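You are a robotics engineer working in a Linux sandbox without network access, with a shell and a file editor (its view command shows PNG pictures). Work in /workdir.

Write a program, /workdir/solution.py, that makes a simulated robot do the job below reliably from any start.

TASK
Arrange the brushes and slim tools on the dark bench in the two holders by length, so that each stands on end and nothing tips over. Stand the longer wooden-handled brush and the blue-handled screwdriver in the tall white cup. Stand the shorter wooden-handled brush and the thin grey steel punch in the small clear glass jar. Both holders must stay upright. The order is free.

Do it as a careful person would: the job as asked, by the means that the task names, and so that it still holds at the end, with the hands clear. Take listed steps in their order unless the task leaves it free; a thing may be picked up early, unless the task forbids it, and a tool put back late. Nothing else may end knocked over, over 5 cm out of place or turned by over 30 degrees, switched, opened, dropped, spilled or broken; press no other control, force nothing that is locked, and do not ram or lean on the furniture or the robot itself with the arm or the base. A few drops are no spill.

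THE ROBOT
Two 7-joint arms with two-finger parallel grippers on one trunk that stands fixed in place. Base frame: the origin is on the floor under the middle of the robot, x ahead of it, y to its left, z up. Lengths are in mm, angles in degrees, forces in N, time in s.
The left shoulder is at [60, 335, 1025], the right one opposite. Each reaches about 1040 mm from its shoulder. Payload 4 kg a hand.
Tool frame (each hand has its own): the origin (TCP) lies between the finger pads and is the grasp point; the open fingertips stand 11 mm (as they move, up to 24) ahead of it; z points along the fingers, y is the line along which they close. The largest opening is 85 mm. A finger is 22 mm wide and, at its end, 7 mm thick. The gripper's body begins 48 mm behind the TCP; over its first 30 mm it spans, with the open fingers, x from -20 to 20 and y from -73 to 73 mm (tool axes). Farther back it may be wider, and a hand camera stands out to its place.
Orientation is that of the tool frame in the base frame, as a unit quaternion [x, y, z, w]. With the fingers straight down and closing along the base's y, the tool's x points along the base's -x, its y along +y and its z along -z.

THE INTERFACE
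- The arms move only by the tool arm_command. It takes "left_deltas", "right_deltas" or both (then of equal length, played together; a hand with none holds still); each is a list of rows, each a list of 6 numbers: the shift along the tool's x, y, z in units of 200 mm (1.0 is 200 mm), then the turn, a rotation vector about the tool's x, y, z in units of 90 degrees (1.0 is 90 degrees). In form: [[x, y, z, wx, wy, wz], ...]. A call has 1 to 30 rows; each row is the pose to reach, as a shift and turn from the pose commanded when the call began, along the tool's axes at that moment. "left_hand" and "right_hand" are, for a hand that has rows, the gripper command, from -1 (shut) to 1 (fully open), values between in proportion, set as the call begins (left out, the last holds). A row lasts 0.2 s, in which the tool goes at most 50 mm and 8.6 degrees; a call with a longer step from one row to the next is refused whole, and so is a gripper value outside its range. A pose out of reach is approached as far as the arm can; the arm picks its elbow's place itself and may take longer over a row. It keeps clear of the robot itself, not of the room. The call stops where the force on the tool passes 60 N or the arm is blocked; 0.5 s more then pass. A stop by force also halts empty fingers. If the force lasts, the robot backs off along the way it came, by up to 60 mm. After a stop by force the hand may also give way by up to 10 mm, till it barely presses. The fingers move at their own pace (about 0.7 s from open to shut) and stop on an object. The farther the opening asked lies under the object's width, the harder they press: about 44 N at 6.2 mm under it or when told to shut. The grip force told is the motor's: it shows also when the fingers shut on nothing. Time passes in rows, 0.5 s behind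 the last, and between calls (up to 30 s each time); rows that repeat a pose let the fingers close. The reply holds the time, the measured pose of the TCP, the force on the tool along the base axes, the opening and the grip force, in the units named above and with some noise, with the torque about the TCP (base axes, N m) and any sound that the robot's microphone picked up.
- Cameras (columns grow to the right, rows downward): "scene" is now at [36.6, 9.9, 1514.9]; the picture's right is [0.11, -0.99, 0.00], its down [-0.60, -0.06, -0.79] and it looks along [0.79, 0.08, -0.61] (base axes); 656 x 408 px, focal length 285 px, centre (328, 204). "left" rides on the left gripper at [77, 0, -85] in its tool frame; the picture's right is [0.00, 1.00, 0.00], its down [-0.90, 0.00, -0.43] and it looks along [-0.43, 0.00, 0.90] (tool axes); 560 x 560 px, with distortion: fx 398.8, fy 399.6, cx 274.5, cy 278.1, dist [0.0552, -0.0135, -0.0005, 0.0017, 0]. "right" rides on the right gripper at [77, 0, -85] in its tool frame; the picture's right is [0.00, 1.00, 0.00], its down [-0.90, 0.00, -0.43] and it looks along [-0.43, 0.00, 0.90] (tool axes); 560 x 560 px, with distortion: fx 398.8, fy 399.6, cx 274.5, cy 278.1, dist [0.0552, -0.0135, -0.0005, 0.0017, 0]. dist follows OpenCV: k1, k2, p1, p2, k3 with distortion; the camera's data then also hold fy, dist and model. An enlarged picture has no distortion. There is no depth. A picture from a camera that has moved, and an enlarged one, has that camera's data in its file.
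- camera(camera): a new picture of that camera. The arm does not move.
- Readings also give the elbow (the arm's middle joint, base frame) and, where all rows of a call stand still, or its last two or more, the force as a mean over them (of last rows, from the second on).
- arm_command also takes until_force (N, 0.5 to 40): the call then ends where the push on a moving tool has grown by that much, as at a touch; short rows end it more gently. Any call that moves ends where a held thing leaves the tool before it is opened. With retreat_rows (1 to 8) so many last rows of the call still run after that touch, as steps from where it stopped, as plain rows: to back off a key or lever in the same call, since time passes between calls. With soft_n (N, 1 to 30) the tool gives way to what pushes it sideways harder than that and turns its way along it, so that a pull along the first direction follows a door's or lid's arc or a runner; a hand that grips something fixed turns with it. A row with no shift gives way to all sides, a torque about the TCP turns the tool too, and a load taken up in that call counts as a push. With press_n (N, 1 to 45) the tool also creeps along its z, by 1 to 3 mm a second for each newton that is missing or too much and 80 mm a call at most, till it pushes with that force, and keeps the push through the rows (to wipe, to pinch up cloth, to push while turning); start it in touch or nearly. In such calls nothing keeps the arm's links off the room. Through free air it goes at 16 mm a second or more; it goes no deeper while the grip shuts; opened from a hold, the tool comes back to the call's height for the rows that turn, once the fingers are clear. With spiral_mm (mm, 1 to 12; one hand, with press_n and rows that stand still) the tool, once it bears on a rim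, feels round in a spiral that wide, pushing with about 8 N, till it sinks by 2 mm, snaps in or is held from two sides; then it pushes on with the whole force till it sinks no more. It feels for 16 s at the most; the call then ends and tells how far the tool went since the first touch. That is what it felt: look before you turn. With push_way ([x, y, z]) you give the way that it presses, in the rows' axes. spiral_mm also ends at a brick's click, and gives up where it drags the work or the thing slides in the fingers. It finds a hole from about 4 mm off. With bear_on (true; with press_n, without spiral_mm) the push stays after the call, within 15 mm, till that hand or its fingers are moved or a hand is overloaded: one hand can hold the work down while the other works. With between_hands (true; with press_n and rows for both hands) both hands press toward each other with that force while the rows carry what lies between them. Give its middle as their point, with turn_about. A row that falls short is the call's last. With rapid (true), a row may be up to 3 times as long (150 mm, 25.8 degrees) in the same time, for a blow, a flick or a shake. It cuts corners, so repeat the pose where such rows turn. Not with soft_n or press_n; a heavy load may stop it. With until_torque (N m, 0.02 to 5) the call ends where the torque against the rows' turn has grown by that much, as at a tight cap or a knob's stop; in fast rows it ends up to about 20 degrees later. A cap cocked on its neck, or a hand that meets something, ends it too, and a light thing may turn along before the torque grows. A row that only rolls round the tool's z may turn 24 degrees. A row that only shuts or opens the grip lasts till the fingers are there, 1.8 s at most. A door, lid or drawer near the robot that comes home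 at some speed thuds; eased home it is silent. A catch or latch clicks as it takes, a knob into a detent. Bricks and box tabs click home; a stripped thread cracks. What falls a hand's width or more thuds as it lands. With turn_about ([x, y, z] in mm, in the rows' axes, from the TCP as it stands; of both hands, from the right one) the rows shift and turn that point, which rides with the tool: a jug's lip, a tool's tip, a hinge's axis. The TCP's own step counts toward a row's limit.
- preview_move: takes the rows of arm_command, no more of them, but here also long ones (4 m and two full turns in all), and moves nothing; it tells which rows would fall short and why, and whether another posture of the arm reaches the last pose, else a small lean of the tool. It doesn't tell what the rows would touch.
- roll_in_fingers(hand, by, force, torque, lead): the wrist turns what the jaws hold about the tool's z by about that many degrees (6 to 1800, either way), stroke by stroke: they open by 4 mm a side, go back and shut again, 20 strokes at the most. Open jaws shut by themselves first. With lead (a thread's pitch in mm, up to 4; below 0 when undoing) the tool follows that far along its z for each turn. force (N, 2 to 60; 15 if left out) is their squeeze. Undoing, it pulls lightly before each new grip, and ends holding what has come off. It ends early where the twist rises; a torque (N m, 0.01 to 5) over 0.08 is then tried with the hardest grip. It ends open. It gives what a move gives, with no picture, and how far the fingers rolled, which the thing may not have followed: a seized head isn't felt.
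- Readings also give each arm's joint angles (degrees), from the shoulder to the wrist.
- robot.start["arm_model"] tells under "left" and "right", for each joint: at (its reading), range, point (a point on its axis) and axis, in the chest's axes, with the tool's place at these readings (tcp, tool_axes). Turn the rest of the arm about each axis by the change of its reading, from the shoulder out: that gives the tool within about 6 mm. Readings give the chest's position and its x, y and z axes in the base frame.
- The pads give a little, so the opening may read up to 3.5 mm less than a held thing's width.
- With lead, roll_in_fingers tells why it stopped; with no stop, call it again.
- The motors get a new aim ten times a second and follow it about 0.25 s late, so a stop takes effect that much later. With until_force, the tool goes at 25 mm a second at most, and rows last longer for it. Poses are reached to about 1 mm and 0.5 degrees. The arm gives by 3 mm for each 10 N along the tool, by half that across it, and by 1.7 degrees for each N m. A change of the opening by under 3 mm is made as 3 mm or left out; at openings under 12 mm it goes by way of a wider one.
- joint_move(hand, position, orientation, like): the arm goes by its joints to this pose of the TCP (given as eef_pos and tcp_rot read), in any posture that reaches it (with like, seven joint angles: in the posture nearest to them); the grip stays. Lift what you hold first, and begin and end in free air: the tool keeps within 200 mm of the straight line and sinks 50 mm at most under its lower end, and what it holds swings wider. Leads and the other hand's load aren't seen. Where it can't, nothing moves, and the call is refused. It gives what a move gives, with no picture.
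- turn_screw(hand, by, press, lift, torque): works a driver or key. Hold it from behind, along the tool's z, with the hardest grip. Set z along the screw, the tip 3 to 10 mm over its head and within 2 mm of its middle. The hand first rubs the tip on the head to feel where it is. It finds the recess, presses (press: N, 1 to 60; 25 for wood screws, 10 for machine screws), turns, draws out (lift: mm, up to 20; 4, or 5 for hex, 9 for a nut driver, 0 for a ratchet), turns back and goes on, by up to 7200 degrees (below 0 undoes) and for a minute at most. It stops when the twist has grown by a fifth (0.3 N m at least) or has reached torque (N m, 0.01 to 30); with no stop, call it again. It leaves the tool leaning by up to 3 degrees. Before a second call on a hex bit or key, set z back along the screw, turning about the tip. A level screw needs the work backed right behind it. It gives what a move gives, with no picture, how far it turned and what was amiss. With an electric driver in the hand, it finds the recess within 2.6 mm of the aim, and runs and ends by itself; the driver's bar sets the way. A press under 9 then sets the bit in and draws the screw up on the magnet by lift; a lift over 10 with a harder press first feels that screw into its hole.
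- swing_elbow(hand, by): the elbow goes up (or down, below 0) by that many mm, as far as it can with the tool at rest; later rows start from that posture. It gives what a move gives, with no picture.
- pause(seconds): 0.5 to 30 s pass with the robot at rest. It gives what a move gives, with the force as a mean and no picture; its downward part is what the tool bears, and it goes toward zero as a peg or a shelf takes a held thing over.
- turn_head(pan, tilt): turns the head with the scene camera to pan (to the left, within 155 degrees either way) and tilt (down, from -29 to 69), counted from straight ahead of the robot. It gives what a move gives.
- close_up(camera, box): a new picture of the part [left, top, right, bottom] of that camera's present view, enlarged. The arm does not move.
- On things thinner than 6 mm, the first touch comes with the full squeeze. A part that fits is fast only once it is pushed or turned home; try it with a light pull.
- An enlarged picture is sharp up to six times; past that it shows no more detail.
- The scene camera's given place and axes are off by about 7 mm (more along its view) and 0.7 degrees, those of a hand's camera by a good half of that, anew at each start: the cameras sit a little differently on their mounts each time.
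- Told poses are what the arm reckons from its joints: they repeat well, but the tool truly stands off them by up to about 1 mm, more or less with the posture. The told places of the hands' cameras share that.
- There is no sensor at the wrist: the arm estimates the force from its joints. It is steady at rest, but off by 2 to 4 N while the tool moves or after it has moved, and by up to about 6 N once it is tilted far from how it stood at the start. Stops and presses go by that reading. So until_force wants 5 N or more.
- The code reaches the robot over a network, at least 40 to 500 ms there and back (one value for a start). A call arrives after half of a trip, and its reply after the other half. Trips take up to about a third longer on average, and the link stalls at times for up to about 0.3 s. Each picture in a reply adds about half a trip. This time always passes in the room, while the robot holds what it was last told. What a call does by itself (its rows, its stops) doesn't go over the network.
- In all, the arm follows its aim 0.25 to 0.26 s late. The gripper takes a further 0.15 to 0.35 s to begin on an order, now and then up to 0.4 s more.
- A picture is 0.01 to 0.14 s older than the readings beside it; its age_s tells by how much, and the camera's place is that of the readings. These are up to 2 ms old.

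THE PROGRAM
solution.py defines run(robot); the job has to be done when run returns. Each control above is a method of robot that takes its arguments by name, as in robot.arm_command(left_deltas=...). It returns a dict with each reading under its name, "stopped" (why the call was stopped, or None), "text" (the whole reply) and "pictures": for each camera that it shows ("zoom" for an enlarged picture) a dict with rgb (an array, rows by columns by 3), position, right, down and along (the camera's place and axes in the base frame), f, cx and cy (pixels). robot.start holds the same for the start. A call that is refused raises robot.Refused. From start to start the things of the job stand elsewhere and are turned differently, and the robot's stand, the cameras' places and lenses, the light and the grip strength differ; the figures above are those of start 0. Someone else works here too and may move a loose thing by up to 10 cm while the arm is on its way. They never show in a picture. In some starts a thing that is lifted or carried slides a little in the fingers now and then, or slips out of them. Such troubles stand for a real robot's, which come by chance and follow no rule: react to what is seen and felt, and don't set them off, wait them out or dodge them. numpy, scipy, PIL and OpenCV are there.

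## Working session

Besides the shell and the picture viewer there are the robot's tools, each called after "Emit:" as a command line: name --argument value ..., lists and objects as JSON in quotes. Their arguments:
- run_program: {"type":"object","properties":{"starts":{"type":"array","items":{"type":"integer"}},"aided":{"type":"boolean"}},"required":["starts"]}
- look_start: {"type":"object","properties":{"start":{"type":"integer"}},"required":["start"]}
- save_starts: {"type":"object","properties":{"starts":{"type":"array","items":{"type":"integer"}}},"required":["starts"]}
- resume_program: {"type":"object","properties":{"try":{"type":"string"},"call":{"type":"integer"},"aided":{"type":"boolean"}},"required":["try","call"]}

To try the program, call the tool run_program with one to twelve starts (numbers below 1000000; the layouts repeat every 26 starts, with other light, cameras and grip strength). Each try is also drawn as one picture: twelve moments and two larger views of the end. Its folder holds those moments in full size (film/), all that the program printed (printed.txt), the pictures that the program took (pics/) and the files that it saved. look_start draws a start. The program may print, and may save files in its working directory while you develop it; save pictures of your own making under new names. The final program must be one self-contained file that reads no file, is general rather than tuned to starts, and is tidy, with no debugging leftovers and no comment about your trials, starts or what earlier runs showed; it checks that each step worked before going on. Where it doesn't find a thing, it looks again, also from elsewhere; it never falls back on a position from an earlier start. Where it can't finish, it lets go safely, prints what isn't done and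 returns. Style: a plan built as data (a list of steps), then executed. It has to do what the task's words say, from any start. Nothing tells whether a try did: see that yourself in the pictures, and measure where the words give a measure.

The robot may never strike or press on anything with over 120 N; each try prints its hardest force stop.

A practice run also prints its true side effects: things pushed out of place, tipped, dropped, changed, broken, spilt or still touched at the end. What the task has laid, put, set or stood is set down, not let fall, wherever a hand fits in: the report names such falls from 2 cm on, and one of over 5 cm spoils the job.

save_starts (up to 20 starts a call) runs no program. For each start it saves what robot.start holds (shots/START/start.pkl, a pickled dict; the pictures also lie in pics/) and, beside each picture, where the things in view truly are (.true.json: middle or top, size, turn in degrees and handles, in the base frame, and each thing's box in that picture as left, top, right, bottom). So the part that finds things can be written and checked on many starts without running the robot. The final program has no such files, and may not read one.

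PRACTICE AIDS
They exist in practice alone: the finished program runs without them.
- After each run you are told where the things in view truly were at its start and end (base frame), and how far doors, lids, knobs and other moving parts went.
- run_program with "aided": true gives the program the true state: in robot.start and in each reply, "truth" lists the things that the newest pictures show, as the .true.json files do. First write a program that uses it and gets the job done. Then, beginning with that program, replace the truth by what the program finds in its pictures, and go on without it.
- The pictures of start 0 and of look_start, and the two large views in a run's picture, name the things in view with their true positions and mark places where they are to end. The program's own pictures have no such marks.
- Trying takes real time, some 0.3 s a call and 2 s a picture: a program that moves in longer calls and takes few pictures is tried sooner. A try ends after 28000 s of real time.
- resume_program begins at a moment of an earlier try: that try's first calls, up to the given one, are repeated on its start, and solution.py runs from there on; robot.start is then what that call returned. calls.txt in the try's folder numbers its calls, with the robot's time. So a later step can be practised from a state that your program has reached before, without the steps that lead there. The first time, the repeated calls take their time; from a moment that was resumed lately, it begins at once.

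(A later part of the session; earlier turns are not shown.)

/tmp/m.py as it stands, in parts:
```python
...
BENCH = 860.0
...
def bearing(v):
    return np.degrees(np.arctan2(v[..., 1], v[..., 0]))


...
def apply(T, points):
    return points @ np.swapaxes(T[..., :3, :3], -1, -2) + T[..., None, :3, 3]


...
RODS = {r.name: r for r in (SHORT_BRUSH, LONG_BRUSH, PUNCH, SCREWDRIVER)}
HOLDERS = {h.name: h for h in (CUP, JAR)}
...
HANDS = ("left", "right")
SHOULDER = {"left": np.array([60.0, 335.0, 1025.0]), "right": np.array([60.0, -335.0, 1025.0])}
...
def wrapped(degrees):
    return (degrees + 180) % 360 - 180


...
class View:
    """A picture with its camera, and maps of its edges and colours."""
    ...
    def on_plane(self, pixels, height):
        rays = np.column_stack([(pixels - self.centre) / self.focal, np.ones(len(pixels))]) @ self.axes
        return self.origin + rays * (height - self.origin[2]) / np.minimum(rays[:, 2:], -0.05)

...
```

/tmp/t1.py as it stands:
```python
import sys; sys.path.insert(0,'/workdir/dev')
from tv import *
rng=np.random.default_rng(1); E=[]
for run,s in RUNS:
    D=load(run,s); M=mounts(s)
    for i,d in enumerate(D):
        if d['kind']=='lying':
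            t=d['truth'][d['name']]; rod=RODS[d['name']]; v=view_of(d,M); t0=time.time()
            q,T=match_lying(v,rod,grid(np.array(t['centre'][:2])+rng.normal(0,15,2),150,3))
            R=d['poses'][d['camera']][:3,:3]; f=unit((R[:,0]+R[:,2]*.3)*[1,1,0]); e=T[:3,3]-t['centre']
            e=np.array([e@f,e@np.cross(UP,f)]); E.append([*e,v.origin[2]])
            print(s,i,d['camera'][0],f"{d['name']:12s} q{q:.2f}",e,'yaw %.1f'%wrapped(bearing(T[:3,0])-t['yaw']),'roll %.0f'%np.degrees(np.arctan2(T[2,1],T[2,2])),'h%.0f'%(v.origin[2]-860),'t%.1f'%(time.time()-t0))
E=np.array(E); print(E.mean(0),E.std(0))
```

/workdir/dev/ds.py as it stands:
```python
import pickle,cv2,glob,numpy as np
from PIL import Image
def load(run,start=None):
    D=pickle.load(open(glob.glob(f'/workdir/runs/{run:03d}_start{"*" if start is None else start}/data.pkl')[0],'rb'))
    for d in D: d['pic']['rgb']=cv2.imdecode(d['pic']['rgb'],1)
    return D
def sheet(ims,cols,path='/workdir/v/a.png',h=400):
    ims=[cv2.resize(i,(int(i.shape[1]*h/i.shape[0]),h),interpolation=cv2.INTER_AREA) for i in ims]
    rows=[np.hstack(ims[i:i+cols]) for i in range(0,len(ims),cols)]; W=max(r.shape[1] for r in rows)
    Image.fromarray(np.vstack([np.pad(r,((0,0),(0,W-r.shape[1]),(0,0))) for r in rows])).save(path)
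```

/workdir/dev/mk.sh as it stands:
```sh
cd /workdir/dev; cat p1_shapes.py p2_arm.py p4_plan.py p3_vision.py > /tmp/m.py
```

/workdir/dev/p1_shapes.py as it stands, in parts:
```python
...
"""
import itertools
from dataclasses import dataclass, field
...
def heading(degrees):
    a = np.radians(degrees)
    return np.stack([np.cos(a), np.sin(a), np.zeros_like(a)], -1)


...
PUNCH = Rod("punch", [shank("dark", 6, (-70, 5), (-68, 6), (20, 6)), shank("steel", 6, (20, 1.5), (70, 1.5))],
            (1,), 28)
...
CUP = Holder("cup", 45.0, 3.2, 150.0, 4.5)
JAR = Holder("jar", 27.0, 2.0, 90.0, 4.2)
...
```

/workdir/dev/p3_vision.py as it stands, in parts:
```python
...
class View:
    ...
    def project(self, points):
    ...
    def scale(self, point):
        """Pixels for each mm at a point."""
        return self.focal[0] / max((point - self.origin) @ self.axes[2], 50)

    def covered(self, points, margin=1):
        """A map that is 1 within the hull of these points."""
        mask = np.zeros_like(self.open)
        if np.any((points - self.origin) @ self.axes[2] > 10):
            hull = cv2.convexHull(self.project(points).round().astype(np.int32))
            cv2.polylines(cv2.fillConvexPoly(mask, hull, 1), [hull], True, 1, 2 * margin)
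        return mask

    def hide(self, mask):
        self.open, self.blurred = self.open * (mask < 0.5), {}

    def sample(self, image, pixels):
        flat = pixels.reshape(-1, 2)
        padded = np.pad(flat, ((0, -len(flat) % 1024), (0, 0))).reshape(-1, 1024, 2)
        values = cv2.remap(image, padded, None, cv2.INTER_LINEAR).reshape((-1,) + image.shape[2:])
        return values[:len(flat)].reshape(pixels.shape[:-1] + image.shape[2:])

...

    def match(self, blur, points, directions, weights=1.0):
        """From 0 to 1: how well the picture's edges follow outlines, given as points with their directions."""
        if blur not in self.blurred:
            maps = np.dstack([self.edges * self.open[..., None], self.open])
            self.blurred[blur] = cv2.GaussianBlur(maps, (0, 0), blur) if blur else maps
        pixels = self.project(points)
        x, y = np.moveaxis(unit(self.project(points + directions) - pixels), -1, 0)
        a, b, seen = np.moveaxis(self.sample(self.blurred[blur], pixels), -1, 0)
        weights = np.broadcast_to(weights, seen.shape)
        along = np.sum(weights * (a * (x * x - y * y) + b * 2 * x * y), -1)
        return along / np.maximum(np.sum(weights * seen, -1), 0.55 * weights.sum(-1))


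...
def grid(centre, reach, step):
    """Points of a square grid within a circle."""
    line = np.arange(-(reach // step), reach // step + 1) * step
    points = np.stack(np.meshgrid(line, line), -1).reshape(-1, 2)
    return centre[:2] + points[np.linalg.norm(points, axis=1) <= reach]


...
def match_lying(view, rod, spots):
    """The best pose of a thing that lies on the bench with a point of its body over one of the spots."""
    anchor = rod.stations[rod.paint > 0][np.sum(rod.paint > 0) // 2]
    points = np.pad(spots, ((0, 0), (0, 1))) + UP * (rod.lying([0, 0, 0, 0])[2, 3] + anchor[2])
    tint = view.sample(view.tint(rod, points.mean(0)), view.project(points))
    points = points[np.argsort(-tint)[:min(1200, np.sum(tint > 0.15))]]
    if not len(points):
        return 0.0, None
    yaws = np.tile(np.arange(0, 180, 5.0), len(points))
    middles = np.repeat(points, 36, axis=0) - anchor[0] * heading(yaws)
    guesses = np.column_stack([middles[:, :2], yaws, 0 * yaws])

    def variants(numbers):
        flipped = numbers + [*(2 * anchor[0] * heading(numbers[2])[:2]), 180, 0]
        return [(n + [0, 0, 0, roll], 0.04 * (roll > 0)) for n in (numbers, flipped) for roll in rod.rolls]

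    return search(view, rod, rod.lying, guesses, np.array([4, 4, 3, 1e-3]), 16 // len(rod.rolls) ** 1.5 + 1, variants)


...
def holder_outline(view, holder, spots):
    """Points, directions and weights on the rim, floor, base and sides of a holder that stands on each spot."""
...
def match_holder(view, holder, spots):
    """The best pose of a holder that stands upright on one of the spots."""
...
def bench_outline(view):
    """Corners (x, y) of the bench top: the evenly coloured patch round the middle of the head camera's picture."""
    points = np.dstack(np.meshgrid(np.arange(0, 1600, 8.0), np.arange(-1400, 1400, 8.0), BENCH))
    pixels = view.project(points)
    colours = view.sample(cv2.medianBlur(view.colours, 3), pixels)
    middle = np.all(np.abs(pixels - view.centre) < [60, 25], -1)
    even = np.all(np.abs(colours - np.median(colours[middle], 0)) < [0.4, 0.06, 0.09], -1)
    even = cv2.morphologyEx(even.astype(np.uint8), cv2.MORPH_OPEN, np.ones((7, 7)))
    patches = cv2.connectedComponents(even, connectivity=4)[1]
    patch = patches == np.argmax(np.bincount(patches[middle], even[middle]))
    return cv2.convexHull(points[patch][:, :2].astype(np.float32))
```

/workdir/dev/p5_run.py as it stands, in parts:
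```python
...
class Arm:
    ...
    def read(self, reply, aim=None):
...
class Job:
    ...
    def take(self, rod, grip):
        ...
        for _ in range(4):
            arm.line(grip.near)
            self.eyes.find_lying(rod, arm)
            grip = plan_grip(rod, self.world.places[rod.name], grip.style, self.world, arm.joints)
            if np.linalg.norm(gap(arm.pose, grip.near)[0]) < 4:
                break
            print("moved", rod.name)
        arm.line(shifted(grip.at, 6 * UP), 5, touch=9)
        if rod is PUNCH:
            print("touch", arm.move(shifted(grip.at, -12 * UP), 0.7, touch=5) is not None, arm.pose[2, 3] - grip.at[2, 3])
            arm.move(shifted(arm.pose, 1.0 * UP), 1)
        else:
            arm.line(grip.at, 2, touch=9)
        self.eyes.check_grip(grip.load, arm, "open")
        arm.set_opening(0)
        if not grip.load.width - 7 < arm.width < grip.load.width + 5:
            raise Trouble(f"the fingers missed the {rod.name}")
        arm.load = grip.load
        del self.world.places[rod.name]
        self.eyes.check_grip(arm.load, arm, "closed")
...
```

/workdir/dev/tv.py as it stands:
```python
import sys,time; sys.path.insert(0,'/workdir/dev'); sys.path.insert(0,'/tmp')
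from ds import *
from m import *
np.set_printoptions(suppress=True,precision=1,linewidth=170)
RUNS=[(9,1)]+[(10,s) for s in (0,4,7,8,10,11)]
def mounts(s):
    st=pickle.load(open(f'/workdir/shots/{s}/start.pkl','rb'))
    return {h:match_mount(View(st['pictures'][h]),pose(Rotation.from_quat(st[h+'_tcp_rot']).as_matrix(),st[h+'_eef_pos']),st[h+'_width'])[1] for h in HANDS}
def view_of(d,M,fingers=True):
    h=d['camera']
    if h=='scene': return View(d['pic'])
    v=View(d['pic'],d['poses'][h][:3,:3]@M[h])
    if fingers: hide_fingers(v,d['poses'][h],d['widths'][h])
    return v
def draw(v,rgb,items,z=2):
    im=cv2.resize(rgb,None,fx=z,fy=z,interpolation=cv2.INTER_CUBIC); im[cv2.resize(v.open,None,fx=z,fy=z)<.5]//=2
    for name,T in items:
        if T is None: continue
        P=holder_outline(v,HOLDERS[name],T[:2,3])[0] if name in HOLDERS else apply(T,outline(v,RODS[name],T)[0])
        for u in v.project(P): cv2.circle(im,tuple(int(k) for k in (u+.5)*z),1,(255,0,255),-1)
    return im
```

View /workdir/v/a.png

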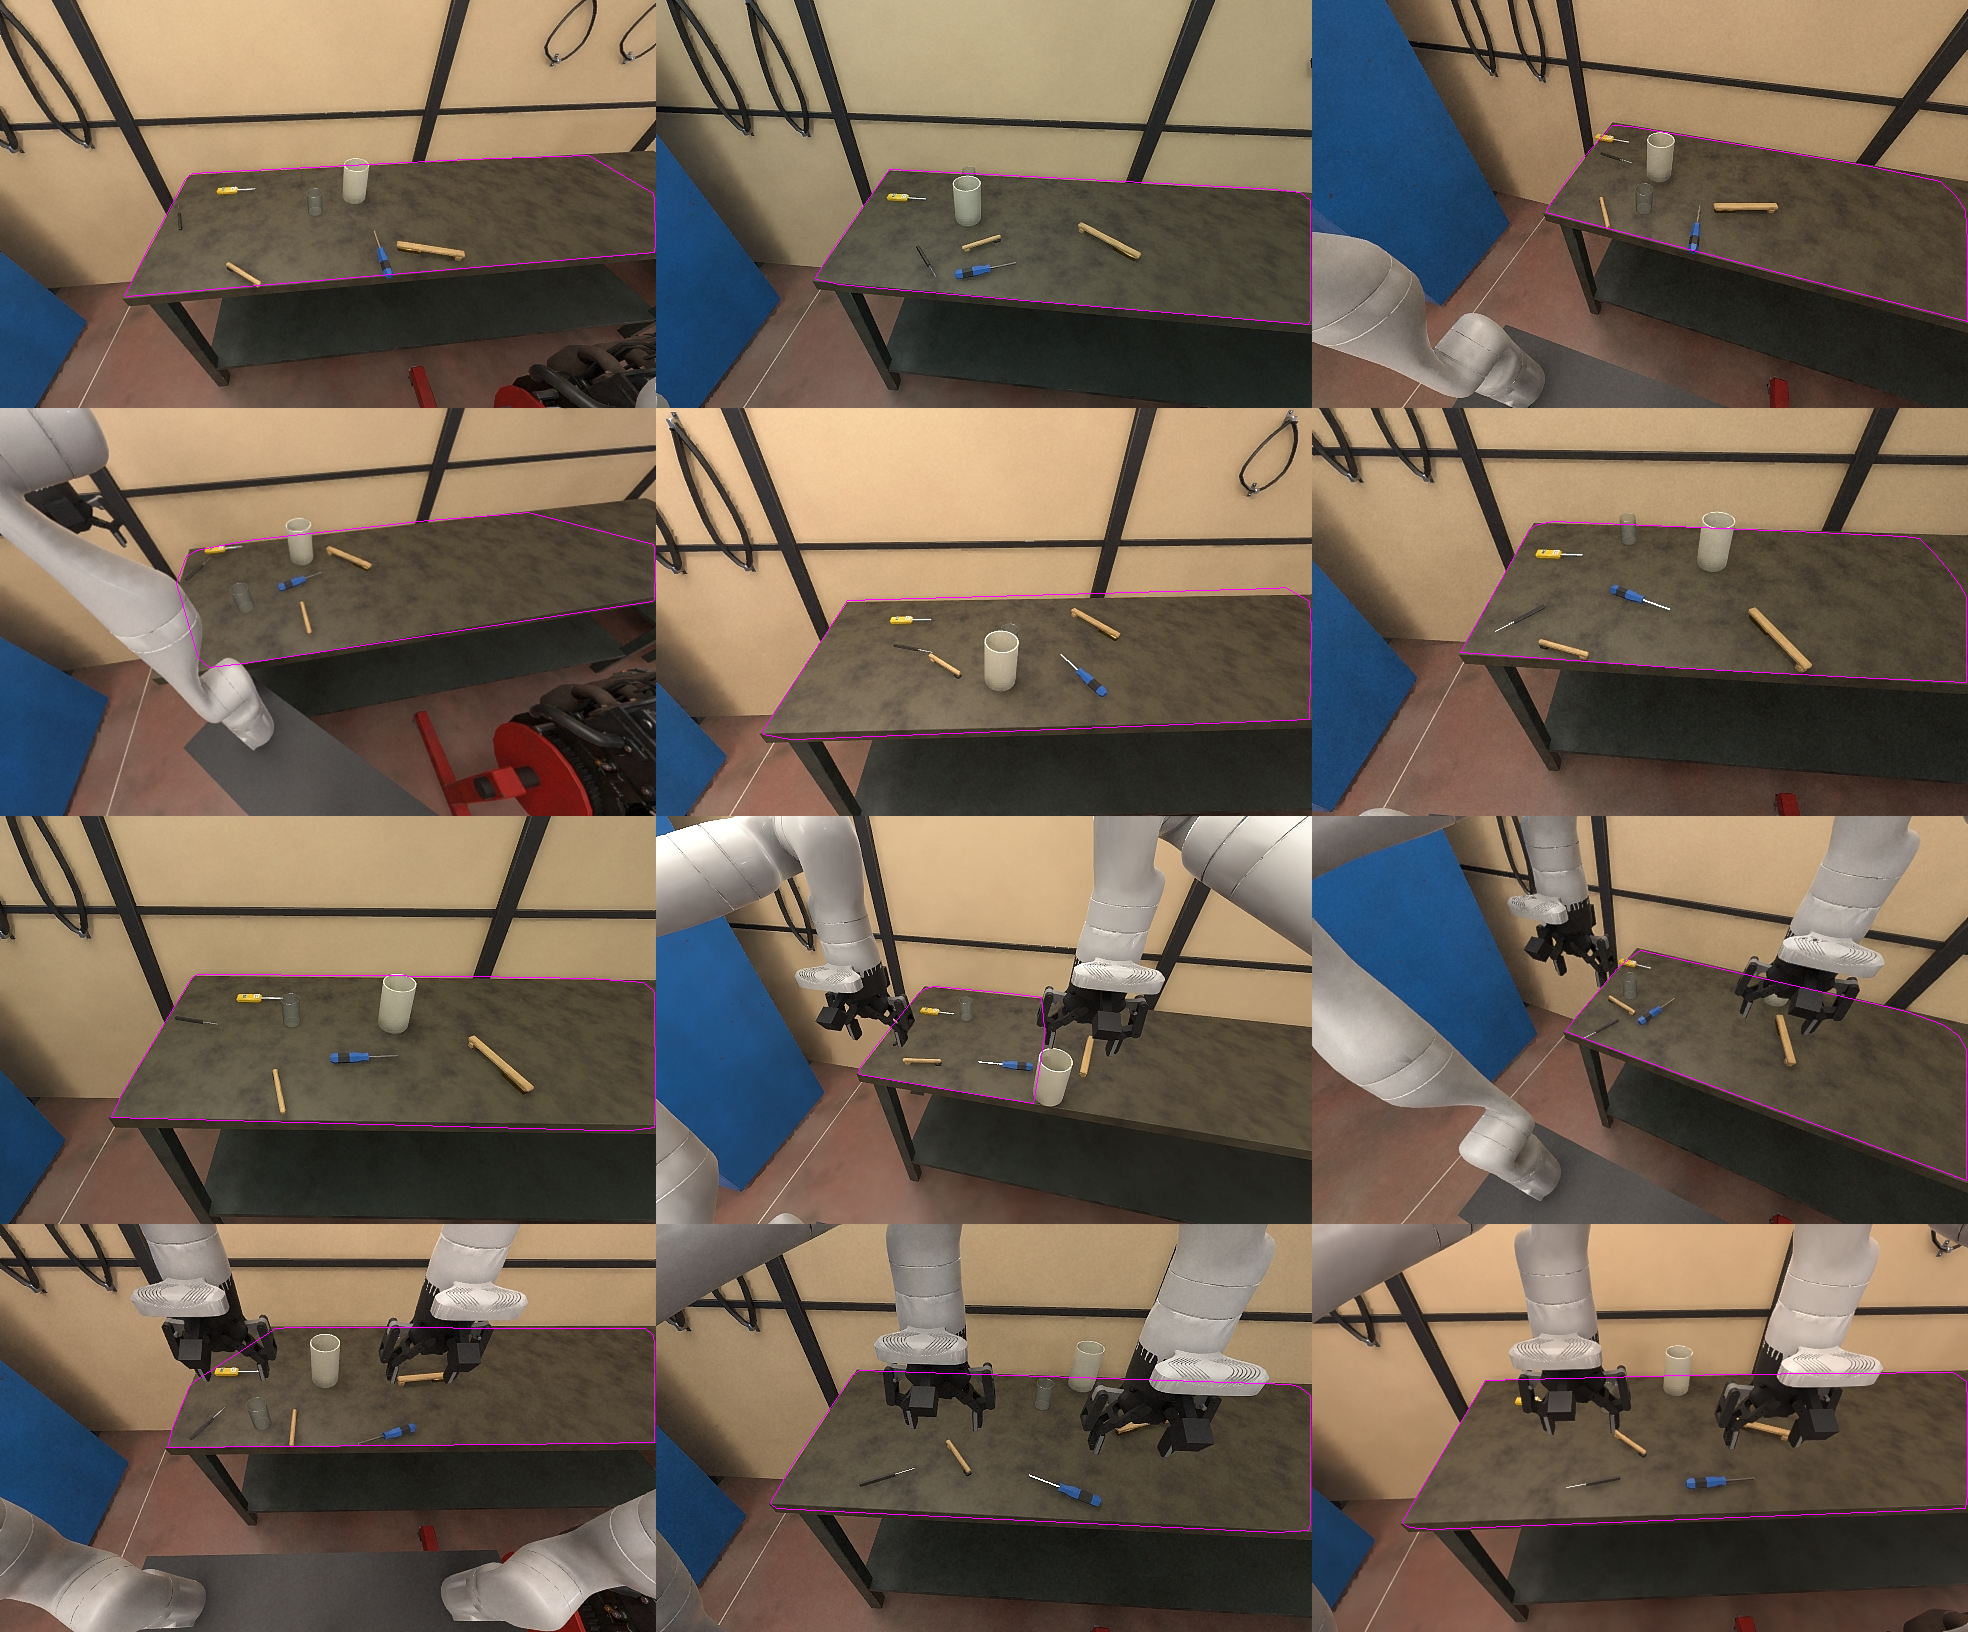

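```bash
cd /workdir && cat > /tmp/t9.py <<'E'
import sys; sys.path.insert(0,'/workdir/dev')
from tv import *
for (run,s),px in (((9,1),[(70,287),(190,175),(420,162)]),((10,0),[(790-656,262),(890-656,171),(1135-656,183)]),((10,8),[(740-656,716-408),(848-656,602-408),(1100-656,598-408)]),((10,11),[(100,1098-816),(195,976-816),(480,978-816)])):
    D=load(run,s); v=View(D[0]['pic']); px=np.array(px,float)
    print(s,'wall/floor',v.on_plane(px[:1],0),'bench back',v.on_plane(px[1:],BENCH).ravel(), 'max truth x',max(t['centre'][0] for t in D[0]['truth'].values()))
import json
for s in range(13):
    J=json.load(open(glob.glob(f'/workdir/shots/{s}/pics/*scene.true.json')[0]))
    J=J if isinstance(J,list) else J['things']
    print(s,[(t['name'][:6],t.get('centre',t.get('top'))[:2]) for t in J])
E
python3 /tmp/t9.py
```

```text
1 wall/floor [[1141.5 1564.4    0. ]] bench back [1056.1  503.5  860.  1063.6 -550.9  860. ] max truth x 840.0
0 wall/floor [[1202.7 1473.4    0. ]] bench back [1077.8  537.   860.  1092.2 -512.4  860. ] max truth x 962.0
8 wall/floor [[1147.4 1437.3    0. ]] bench back [1063.9  532.1  860.  1062.3 -532.1  860. ] max truth x 867.0
11 wall/floor [[1155.7 1276.7    0. ]] bench back [1062.1  494.4  860.  1056.3 -546.4  860. ] max truth x 809.0
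0 [('paste ', [651.0, 88.0]), ('catch ', [962.0, 172.0]), ('pin pu', [569.0, 246.0]), ('brass ', [697.0, -305.0]), ('conden', [780.0, 150.0]), ('screwd', [552.0, 65.0])]
1 [('paste ', [506.0, 182.0]), ('catch ', [768.0, -40.0]), ('pin pu', [784.0, 448.0]), ('brass ', [535.0, -380.0]), ('conden', [840.0, -198.0]), ('screwd', [548.0, -231.0])]
2 [('paste ', [604.0, 350.0]), ('catch ', [895.0, 270.0]), ('pin pu', [738.0, 479.0]), ('brass ', [745.0, -203.0]), ('conden', [562.0, -71.0]), ('screwd', [648.0, 71.0])]
3 [('paste ', [605.0, 371.0]), ('catch ', [681.0, 372.0]), ('pin pu', [479.0, 384.0]), ('brass ', [673.0, -178.0]), ('conden', [885.0, -138.0]), ('screwd', [637.0, 241.0])]
4 [('paste ', [521.0, 305.0]), ('catch ', [585.0, 195.0]), ('pin pu', [808.0, 379.0]), ('brass ', [673.0, -114.0]), ('conden', [767.0, 194.0]), ('screwd', [552.0, 20.0])]
5 [('paste ', [477.0, 87.0]), ('catch ', [503.0, 183.0]), ('pin pu', [506.0, 346.0]), ('brass ', [680.0, -354.0]), ('conden', [695.0, -9.0]), ('screwd', [449.0, -186.0])]
6 [('paste ', [585.0, 106.0]), ('catch ', [836.0, -143.0]), ('pin pu', [514.0, 282.0]), ('brass ', [747.0, -442.0]), ('conden', [962.0, -292.0]), ('screwd', [497.0, -167.0])]
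7 [('paste ', [376.0, 391.0]), ('catch ', [306.0, 590.0]), ('pin pu', [342.0, 891.0]), ('brass ', [704.0, 435.0]), ('conden', [618.0, 599.0]), ('screwd', [510.0, 513.0])]
8 [('paste ', [677.0, 112.0]), ('catch ', [754.0, -92.0]), ('pin pu', [765.0, 224.0]), ('brass ', [867.0, -414.0]), ('conden', [625.0, -54.0]), ('screwd', [634.0, -296.0])]
9 [('paste ', [652.0, 11.0]), ('catch ', [828.0, 81.0]), ('pin pu', [518.0, 105.0]), ('brass ', [700.0, -378.0]), ('conden', [934.0, -162.0]), ('screwd', [505.0, -224.0])]
10 [('paste ', [493.0, 243.0]), ('catch ', [969.0, 139.0]), ('pin pu', [592.0, 384.0]), ('brass ', [559.0, -262.0]), ('conden', [864.0, -129.0]), ('screwd', [678.0, 77.0])]
11 [('paste ', [540.0, 120.0]), ('catch ', [809.0, 115.0]), ('pin pu', [806.0, 404.0]), ('brass ', [635.0, -436.0]), ('conden', [806.0, -190.0]), ('screwd', [656.0, -92.0])]
12 [('paste ', [513.0, 179.0]), ('catch ', [811.0, 22.0]), ('pin pu', [625.0, 212.0]), ('brass ', [614.0, -213.0]), ('conden', [577.0, -25.0]), ('screwd', [461.0, -171.0])]
```

```bash
cd /workdir && cat >> dev/p3_vision.py <<'E'


def mosaic(tiles):
    """One picture out of equally enlarged parts of the same view."""
    corners = -np.array([(tile["cx"], tile["cy"]) for tile in tiles])
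    offsets, (height, width, _) = (corners - corners.min(0)).round().astype(int), tiles[0]["rgb"].shape
    rgb = np.zeros((offsets[:, 1].max() + height, offsets[:, 0].max() + width, 3), np.uint8)
    for tile, (x, y) in zip(tiles, offsets):
        rgb[y:y + height, x:x + width] = tile["rgb"]
    return dict(tiles[0], rgb=rgb, cx=-corners[:, 0].min(), cy=-corners[:, 1].min())
E
python3 - <<'E'
s=open('/workdir/dev/p3_vision.py').read()
s=s.replace("    return cv2.convexHull(points[patch][:, :2].astype(np.float32))","    return cv2.boxPoints(cv2.minAreaRect(points[patch][:, :2].astype(np.float32)))")
s=s.replace("np.arange(-1400, 1400, 8.0), BENCH))","np.arange(-1200, 1200, 8.0), BENCH))")
open('/workdir/dev/p3_vision.py','w').write(s)
E
bash dev/mk.sh; cat > /tmp/t10.py <<'E'
import sys; sys.path.insert(0,'/workdir/dev')
from tv import *
ims=[]
def inside(P,pts,m):
    return np.array([cv2.pointPolygonTest(P,tuple(map(float,p)),True)>m for p in pts])
for run,s in RUNS:
    D=load(run,s); P=bench_outline(View(D[0]['pic'])); print(s,P.round().tolist())
    pic=mosaic([d['pic'] for d in D[1:3]]); t0=time.time(); v=View(pic); items=[]
    spots=grid(np.array([60.,0]),1400,4); spots=spots[(np.min([np.linalg.norm(spots-SHOULDER[h][:2],axis=1) for h in HANDS],0)<1050)&(spots[:,0]>0)]
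    spots=spots[inside(P,spots,0)]; out=[]
    for n in ('cup','long brush','short brush','screwdriver','jar','punch'):
        t0=time.time()
        f=(lambda: match_holder(v,HOLDERS[n],spots)) if n in HOLDERS else (lambda: match_lying(v,RODS[n],spots))
        q,T=f(); dt=time.time()-t0; t=D[0]['truth'].get(n) or D[3]['truth'][n]; items.append((n,T))
        e=T[:2,3]-t['centre'][:2]
        for c in ([HOLDERS[n].corners] if n in HOLDERS else [p.corners for p in RODS[n].parts]): v.hide(v.covered(apply(T,c),3))
        print(f"   {n:12s} q{q:.2f}",e,'yaw %.0f'%wrapped(bearing(T[:3,0])-t['yaw']) if n in RODS else '','roll %.0f'%np.degrees(np.arctan2(T[2,1],T[2,2])),'second %.2f'%f()[0],'t%.1f'%dt)
    v.open[:]=1
    ims.append(draw(v,pic['rgb'],items,1))
sheet(ims,2,'/workdir/v/a.png',350)
E
python3 /tmp/t10.py
```

```text
1 [[464.0, -1200.0], [1064.0, -1200.0], [1064.0, 512.0], [464.0, 512.0]]
   cup          q0.57 [-3.3  6.9]  roll 0 second 0.16 t1.4
   long brush   q0.62 [-6.3  6.4] yaw 1 roll 0 second 0.19 t0.5
   short brush  q0.70 [-8.2  7.1] yaw 1 roll 0 second 0.27 t0.4
   screwdriver  q0.68 [-7.   6.2] yaw 0 roll -0 second 0.21 t0.6
   jar          q0.40 [-6.   7.8]  roll 0 second 0.25 t1.3
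   punch        q0.42 [-8.1 10.2] yaw 0 roll -0 second 0.35 t0.4
0 [[479.0, 543.0], [488.0, -1147.0], [1105.0, -1144.0], [1095.0, 547.0]]
   cup          q0.48 [14.3 -4.2]  roll 0 second 0.13 t1.3
   long brush   q0.57 [18.9 -3. ] yaw -1 roll -0 second 0.20 t0.5
   short brush  q0.69 [15.6 -4.4] yaw 1 roll -0 second 0.40 t0.5
   screwdriver  q0.66 [16. -5.] yaw 0 roll -0 second 0.20 t0.7
   jar          q0.37 [16.6 -2.7]  roll 0 second 0.15 t1.3
   punch        q0.53 [14.9 -6.4] yaw -0 roll 0 second 0.42 t0.4
4 [[472.0, -800.0], [1048.0, -800.0], [1048.0, 496.0], [472.0, 496.0]]
   cup          q0.48 [-5.9 -5. ]  roll 0 second 0.19 t1.0
   long brush   q0.56 [-3.5 -3.4] yaw 0 roll 0 second 0.16 t0.6
   short brush  q0.54 [-3.9 -5.8] yaw -0 roll 0 second 0.22 t0.3
   screwdriver  q0.68 [-3.1 -3.7] yaw 0 roll -0 second 0.23 t0.5
   jar          q0.34 [-3.6 -4.7]  roll 0 second 0.18 t0.8
   punch        q0.59 [-7.2 -7.6] yaw 1 roll -0 second 0.38 t0.3
7 [[-24.0, 624.0], [1392.0, -792.0], [1844.0, -340.0], [428.0, 1076.0]]
   cup          q0.47 [18.4 15.5]  roll 0 second 0.16 t1.2
   long brush   q0.68 [19.9 12.3] yaw 0 roll -0 second 0.23 t0.6
   short brush  q0.71 [9.9 5.9] yaw 1 roll -0 second 0.29 t0.3
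   screwdriver  q0.65 [11.1  9.3] yaw 1 roll 0 second 0.29 t0.6
   jar          q0.33 [7.1 7.9]  roll 0 second 0.19 t1.1
   punch        q0.44 [139.5  12.9] yaw 129 roll 0 second 0.41 t0.4
8 [[447.0, 536.0], [457.0, -1204.0], [1082.0, -1200.0], [1072.0, 539.0]]
   cup          q0.49 [  0.1 -14.4]  roll 0 second 0.17 t1.4
   long brush   q0.63 [  0.4 -18.6] yaw -0 roll -0 second 0.20 t0.5
   short brush  q0.65 [ -2.3 -12.8] yaw -0 roll -0 second 0.29 t0.5
   screwdriver  q0.65 [ -2.9 -17.8] yaw 0 roll 0 second 0.20 t0.7
   jar          q0.28 [  2.  -15.3]  roll 0 second 0.21 t1.5
   punch        q0.58 [ -1.4 -11.8] yaw 1 roll 0 second 0.41 t0.5
10 [[459.0, 472.0], [471.0, -860.0], [1059.0, -855.0], [1047.0, 477.0]]
   cup          q0.45 [ -3.  -13.4]  roll 0 second 0.18 t1.2
   long brush   q0.63 [ -0.6 -17.2] yaw 1 roll 0 second 0.24 t0.6
   short brush  q0.58 [ -7.8 -16.8] yaw 1 roll 0 second 0.28 t0.4
   screwdriver  q0.62 [ -8.3 -15.9] yaw 1 roll 0 second 0.23 t0.6
   jar          q0.27 [-17.3 -15.6]  roll 0 second 0.19 t1.1
   punch        q0.38 [-12.1 -20.8] yaw -0 roll 0 second 0.35 t0.4
11 [[431.0, -1110.0], [1053.0, -1121.0], [1083.0, 503.0], [461.0, 515.0]]
   cup          q0.51 [-8.4 -0.8]  roll 0 second 0.18 t1.6
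   long brush   q0.53 [-10.9   0.4] yaw -1 roll 0 second 0.28 t0.5
   short brush  q0.63 [-7.2  2. ] yaw -1 roll 0 second 0.29 t0.4
   screwdriver  q0.71 [-8.5  0.8] yaw -0 roll 0 second 0.25 t0.7
   jar          q0.37 [-6.   0.8]  roll 0 second 0.17 t1.3
   punch        q0.57 [-4.5  1.5] yaw 1 roll -0 second 0.46 t0.4
```

View /workdir/v/a.png

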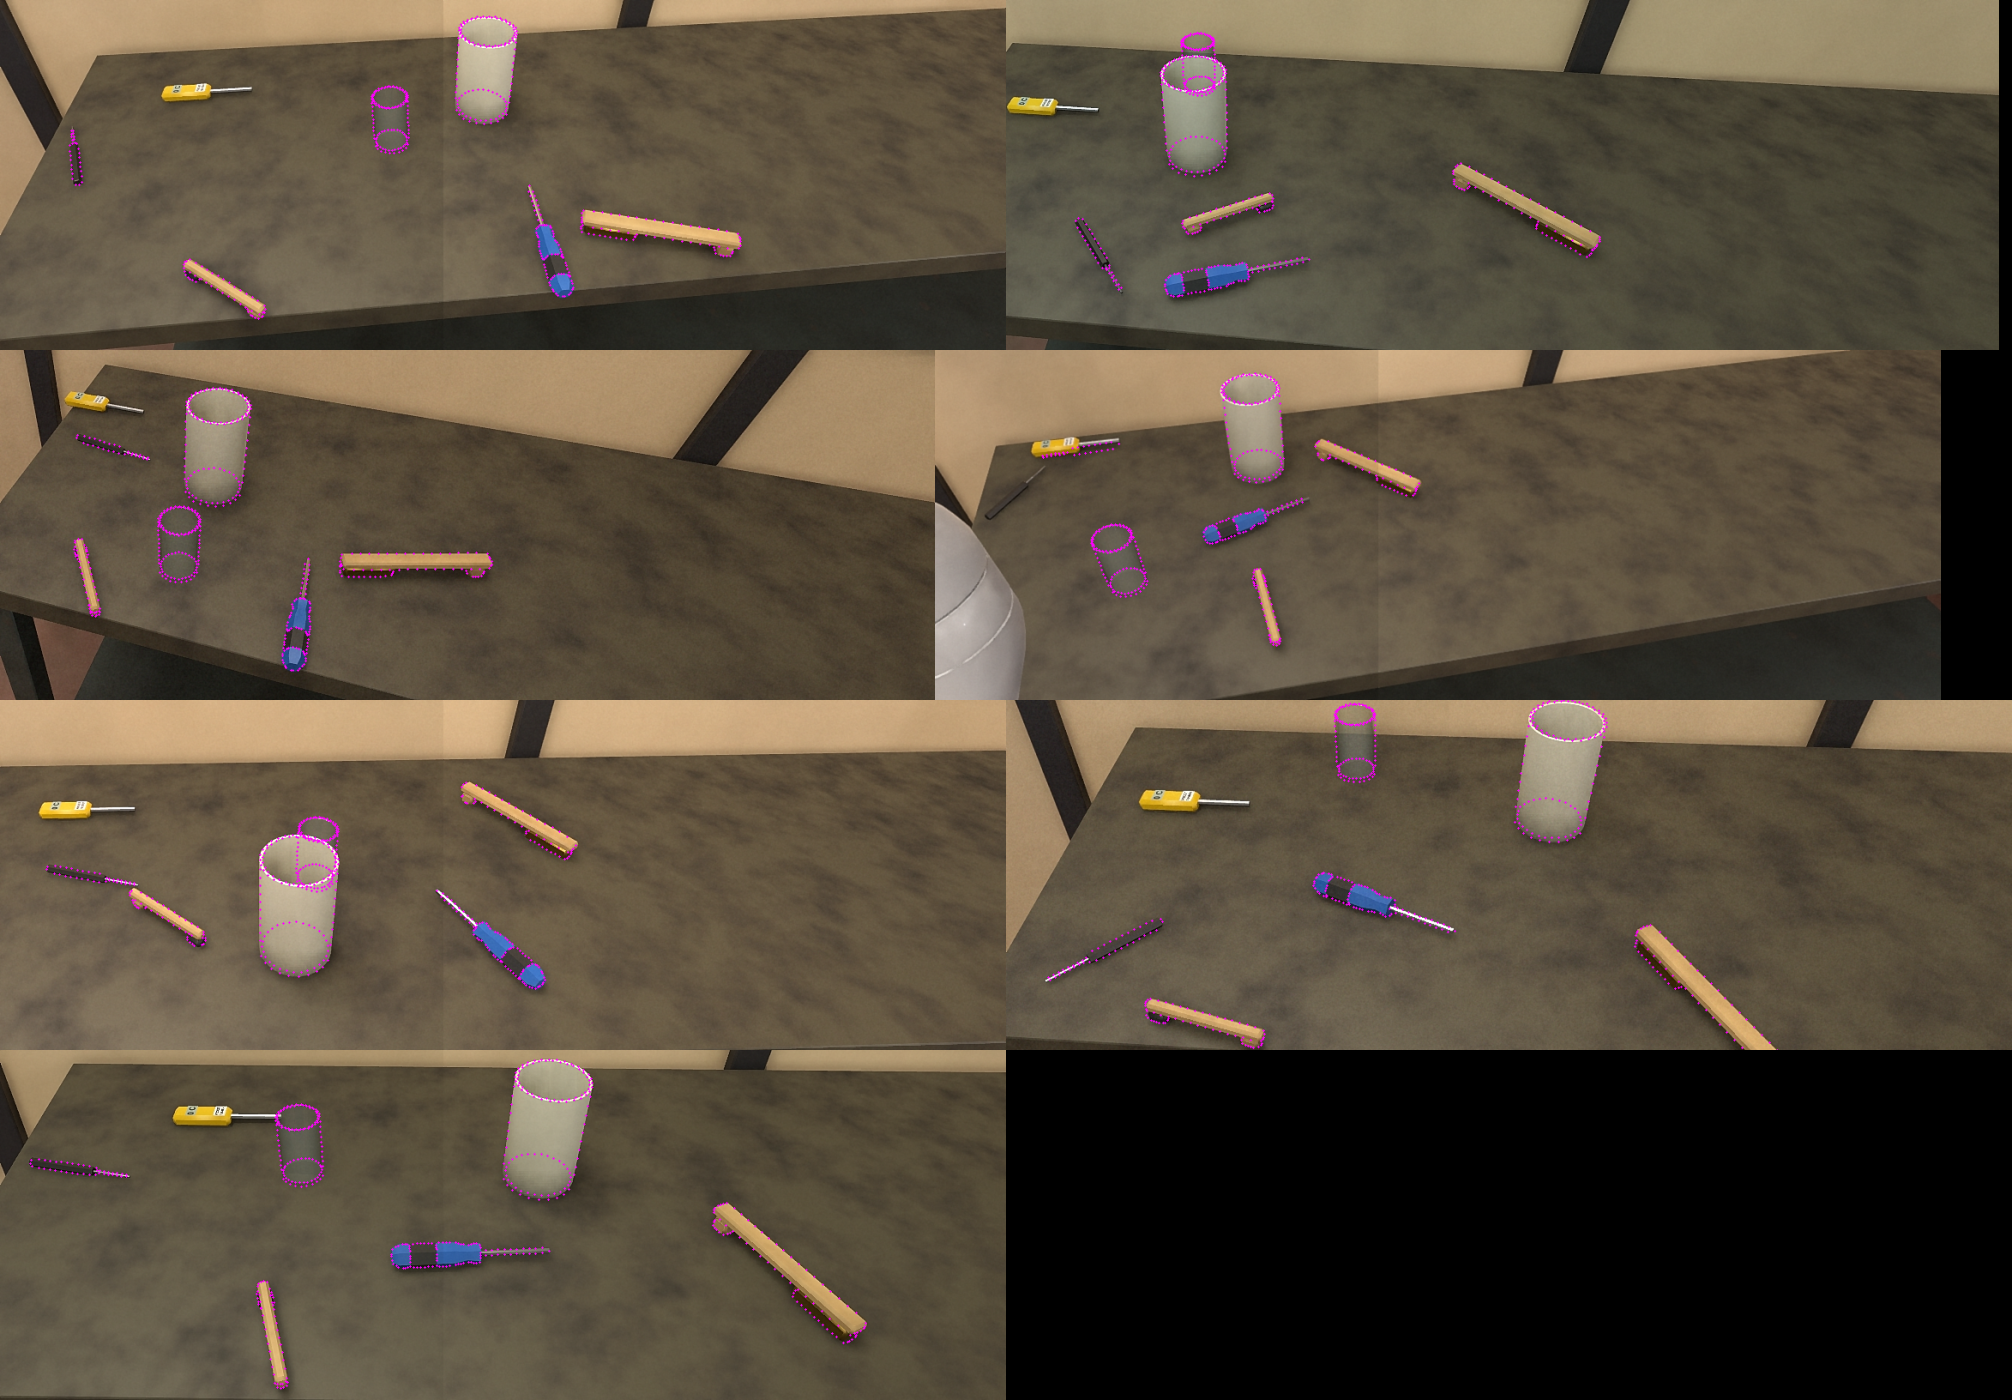

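```bash
cd /workdir && python3 - <<'E'
s=open('/workdir/dev/p3_vision.py').read()
s=s.replace('''    tint = view.sample(view.tint(rod, points.mean(0)), view.project(points))
''','''    if rod is PUNCH:
        view = view.without(view.near_colour(points, rod.width))
    tint = view.sample(view.tint(rod, points.mean(0)), view.project(points))
''')
s=s.replace('''    def hide(self, mask):
        self.open, self.blurred = self.open * (mask < 0.5), {}
''','''    def near_colour(self, points, reach):
        """A map that is 1 within reach of all that is more colourful than the bench at these points."""
        bench = np.median(self.sample(self.colours, self.project(points)), 0)
        colourful = np.linalg.norm((self.colours - bench)[..., 1:], axis=-1) > 0.35
        return cv2.dilate(colourful.astype(np.uint8), np.ones((2 * int(reach * self.scale(points.mean(0))) + 1,) * 2))

    def hide(self, mask):
        self.open, self.blurred = self.open * (mask < 0.5), {}

    def without(self, mask):
        view = copy.copy(self)
        view.hide(mask)
        return view
''')
s=s.replace('''    def match(self, blur, points, directions, weights=1.0):''','''    def match(self, blur, points, directions, weights=1.0, least=0.55):''')
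s=s.replace("0.55 * weights.sum(-1))","least * weights.sum(-1))")
open('/workdir/dev/p3_vision.py','w').write(s)
s=open('/workdir/dev/p1_shapes.py').read()
s=s.replace("import itertools","import copy\nimport itertools")
open('/workdir/dev/p1_shapes.py','w').write(s)
E
bash dev/mk.sh; sed -i "s/'second %.2f'%f()\[0\]/(lambda r:'second %.2f %s'%(r[0],None if r[1] is None else r[1][:2,3]))(f())/" /tmp/t10.py; python3 /tmp/t10.py | grep -v "brush\|screw\|cup\|jar"; python3 /tmp/t1.py | grep -i "punch"
cat > /tmp/t11.py <<'E'
import sys; sys.path.insert(0,'/workdir/dev')
from tv import *
for run,s in RUNS:
    D=load(run,s); M=mounts(s); row=[]
    for i,d in enumerate(D):
        if d['kind'] in ('approach','hover','half','deep','rest'):
            n,g,f=d['load']; h=JAR if n in ('punch','short brush') else CUP; v=view_of(d,M)
            for p in RODS[n].parts: v.hide(v.covered(apply(d['poses'][d['camera']]@g,p.corners),8))
            c=d['places'][h.name][:2,3]
            P,Dr,W=holder_outline(v,h,c); share=(v.sample(v.open,v.project(P))*W).sum()/W.sum()
            def best(c): 
                sp=grid(c,4,1); return v.match(0,*holder_outline(v,h,sp),least=0.08).max()
            wrong=[best(c+r*heading(a)[:2]) for r in (25,50,90) for a in range(0,360,45)]
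            row.append(f"{d['kind'][:2]} {share:.2f} {best(c):.2f}/{max(wrong):.2f}")
            if d['kind']=='rest': print(s,f'{n:12s}',' | '.join(row)); row=[]
E
python3 /tmp/t11.py
```

```text
1 [[464.0, -1200.0], [1064.0, -1200.0], [1064.0, 512.0], [464.0, 512.0]]
   punch        q0.42 [-8.1 10.2] yaw 0 roll -0 second 0.35 [907.2 255.9] t0.5
0 [[479.0, 543.0], [488.0, -1147.0], [1105.0, -1144.0], [1095.0, 547.0]]
   punch        q0.53 [14.9 -6.4] yaw -0 roll -0 second 0.30 [880.2 377.9] t0.8
4 [[472.0, -800.0], [1048.0, -800.0], [1048.0, 496.0], [472.0, 496.0]]
   punch        q0.59 [-7.2 -7.6] yaw 1 roll -0 second 0.25 [1042.8  213.8] t0.4
7 [[-24.0, 624.0], [1392.0, -792.0], [1844.0, -340.0], [428.0, 1076.0]]
   punch        q0.51 [182.7  21.6] yaw 123 roll 0 second 0.40 [254.8 909.6] t0.5
8 [[447.0, 536.0], [457.0, -1204.0], [1082.0, -1200.0], [1072.0, 539.0]]
   punch        q0.58 [ -1.4 -11.8] yaw 1 roll 0 second 0.35 [921.3 231.9] t0.4
10 [[459.0, 472.0], [471.0, -860.0], [1059.0, -855.0], [1047.0, 477.0]]
   punch        q0.38 [-12.1 -20.8] yaw -1 roll 0 second 0.26 [852.2 319.2] t0.4
11 [[431.0, -1110.0], [1053.0, -1121.0], [1083.0, 503.0], [461.0, 515.0]]
   punch        q0.57 [-4.5  1.5] yaw 1 roll -0 second 0.36 [914.3 205. ] t0.8
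1 15 l punch        q0.71 [0.8 1.6] yaw -0.0 roll -0 h268 t0.4
1 16 l punch        q0.69 [0.5 1.8] yaw 0.1 roll -0 h178 t0.5
0 18 l punch        q0.68 [-0.6 -0.3] yaw -0.6 roll -0 h259 t0.5
0 19 l punch        q0.57 [-0.6 -0.1] yaw -0.3 roll -0 h169 t0.6
7 18 l punch        q0.73 [ 0.9 -1.4] yaw 0.3 roll -0 h276 t0.5
7 19 l punch        q0.68 [ 0.5 -0.4] yaw 0.3 roll 0 h185 t0.7
8 18 l punch        q0.28 [0.1 1.3] yaw 0.1 roll -0 h273 t0.5
8 19 l punch        q0.67 [1.  0.4] yaw 0.3 roll 0 h183 t0.6
8 25 r punch        q0.73 [ 1.3 -0.3] yaw 0.0 roll -0 h255 t0.5
8 26 r punch        q0.71 [1.6 0.3] yaw 0.3 roll 0 h166 t0.6
10 18 l punch        q0.64 [ 0.6 -1.3] yaw -0.2 roll -0 h255 t0.5
10 19 l punch        q0.65 [ 0.7 -0.9] yaw -0.7 roll 0 h164 t0.5
10 26 l punch        q0.66 [ 0.2 -1.6] yaw 0.0 roll -0 h254 t0.4
10 27 l punch        q0.62 [ 0.4 -1.3] yaw -0.3 roll 0 h164 t0.6
11 18 l punch        q0.56 [-0.  -0.6] yaw 0.3 roll -0 h272 t0.6
11 19 l punch        q0.68 [ 0.6 -0.3] yaw 0.4 roll -0 h183 t1.0
1 short brush  ho 0.14 0.64/0.12 | de 0.62 0.33/0.13 | re 0.63 0.47/0.14
1 punch        ho 0.28 0.47/0.14 | de 0.69 0.27/0.15 | re 0.76 0.20/0.07
1 long brush   ho 0.00 0.00/0.13 | de 0.61 0.43/0.15 | re 0.60 0.34/0.25
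1 screwdriver  ho 0.00 0.00/0.00 | de 0.59 0.15/0.15 | re 0.44 0.15/0.16
0 short brush  ap 0.37 0.48/0.14 | ho 0.07 0.44/0.16 | ha 0.42 0.37/0.11 | de 0.60 0.34/0.19 | re 0.58 0.31/0.30
0 punch        ap 0.00 0.00/0.04 | ho 0.00 0.00/0.09 | ha 0.47 0.23/0.13 | de 0.50 0.23/0.12 | re 0.47 0.25/0.12
0 long brush   ap 0.10 0.76/0.20 | ho 0.00 0.00/0.11 | ha 0.31 0.63/0.13 | de 0.62 0.44/0.09 | re 0.57 0.52/0.22
0 screwdriver  ap 0.37 0.61/0.15 | ho 0.14 0.39/0.18 | ha 0.59 0.68/0.12 | de 0.65 0.53/0.17 | re 0.40 0.48/0.19
4 short brush  ap 0.40 0.59/0.08 | ho 0.21 0.49/0.11 | ha 0.45 0.52/0.11 | de 0.68 0.32/0.17 | re 0.66 0.30/0.18
7 short brush  ap 0.41 0.46/0.07 | ho 0.19 0.61/0.10 | ha 0.46 0.51/0.09 | de 0.67 0.34/0.13 | re 0.66 0.31/0.11
7 punch        ap 0.52 0.28/0.10 | ho 0.31 0.37/0.08 | ha 0.51 0.28/0.08 | de 0.74 0.21/0.13 | re 0.81 0.22/0.11
7 long brush   ap 0.10 0.74/0.18 | ho 0.00 0.00/0.09 | ha 0.30 0.77/0.12 | de 0.62 0.51/0.22 | re 0.59 0.56/0.24
7 screwdriver  ap 0.00 0.00/0.05 | ho 0.00 0.00/0.16 | ha 0.40 0.57/0.12 | de 0.61 0.14/0.17 | re 0.48 0.20/0.15
8 short brush  ap 0.20 0.49/0.15 | ho 0.00 0.00/0.10 | ha 0.42 0.35/0.21 | de 0.52 0.31/0.15 | re 0.53 0.22/0.18
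8 punch        ap 0.06 0.04/0.16 | ho 0.00 0.00/0.10 | ha 0.47 0.26/0.23 | de 0.50 0.21/0.24 | re 0.47 0.26/0.27
8 long brush   ap 0.13 0.74/0.23 | ho 0.00 0.00/0.10 | ha 0.33 0.60/0.14 | de 0.62 0.38/0.24 | re 0.56 0.44/0.28
8 screwdriver  ap 0.34 0.49/0.12 | ho 0.12 0.28/0.13 | ha 0.58 0.43/0.28 | de 0.64 0.30/0.12 | re 0.53 0.68/0.44
10 short brush  ap 0.39 0.44/0.13 | ho 0.17 0.52/0.15 | ha 0.45 0.43/0.15 | de 0.65 0.35/0.10 | re 0.66 0.34/0.16
10 punch        ap 0.00 0.00/0.04 | ho 0.00 0.00/0.02 | ha 0.49 0.26/0.16 | de 0.51 0.31/0.13 | re 0.49 0.30/0.39
10 long brush   ap 0.00 0.00/0.02 | ho 0.00 0.00/0.02 | ha 0.14 0.77/0.27 | de 0.59 0.31/0.13 | re 0.48 0.45/0.42
10 screwdriver  ap 0.00 0.00/0.00 | ho 0.00 0.00/0.00 | ha 0.33 0.39/0.12 | de 0.50 0.20/0.31 | re 0.43 0.24/0.35
11 short brush  ap 0.42 0.53/0.12 | ho 0.20 0.50/0.15 | ha 0.46 0.33/0.16 | de 0.66 0.36/0.16 | re 0.65 0.30/0.16
```

```bash
cd /workdir && cat > /tmp/s4.py <<'E'
import sys; sys.path.insert(0,'/workdir/dev')
from tv import *
ims=[]
for s,i,c,r in ((7,1,(430,890),110),(8,18,None,170),(1,1,(850,350),130),(10,1,(592,384),110)):
    D=load(9 if s==1 else 10,s); d=D[i]; v=view_of(d,mounts(s)); c=np.array([*(c or d['truth']['punch']['centre'][:2]),866.])
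    u=v.project(c).astype(int)
    t=(v.tint(PUNCH,c)*255).astype(np.uint8); b=np.clip((v.colours[...,0]-np.median(v.colours[...,0]))*128+100,0,255).astype(np.uint8)
    for im in (d['pic']['rgb'],np.dstack([t]*3),np.dstack([b]*3)):
        ims.append(cv2.resize(np.pad(im,((r,r),(r,r),(0,0)))[u[1]:u[1]+2*r,u[0]:u[0]+2*r],(330,330),interpolation=cv2.INTER_CUBIC))
sheet(ims,6,'/workdir/v/a.png',330)
E
python3 /tmp/s4.py
```

```text
(no output)
```

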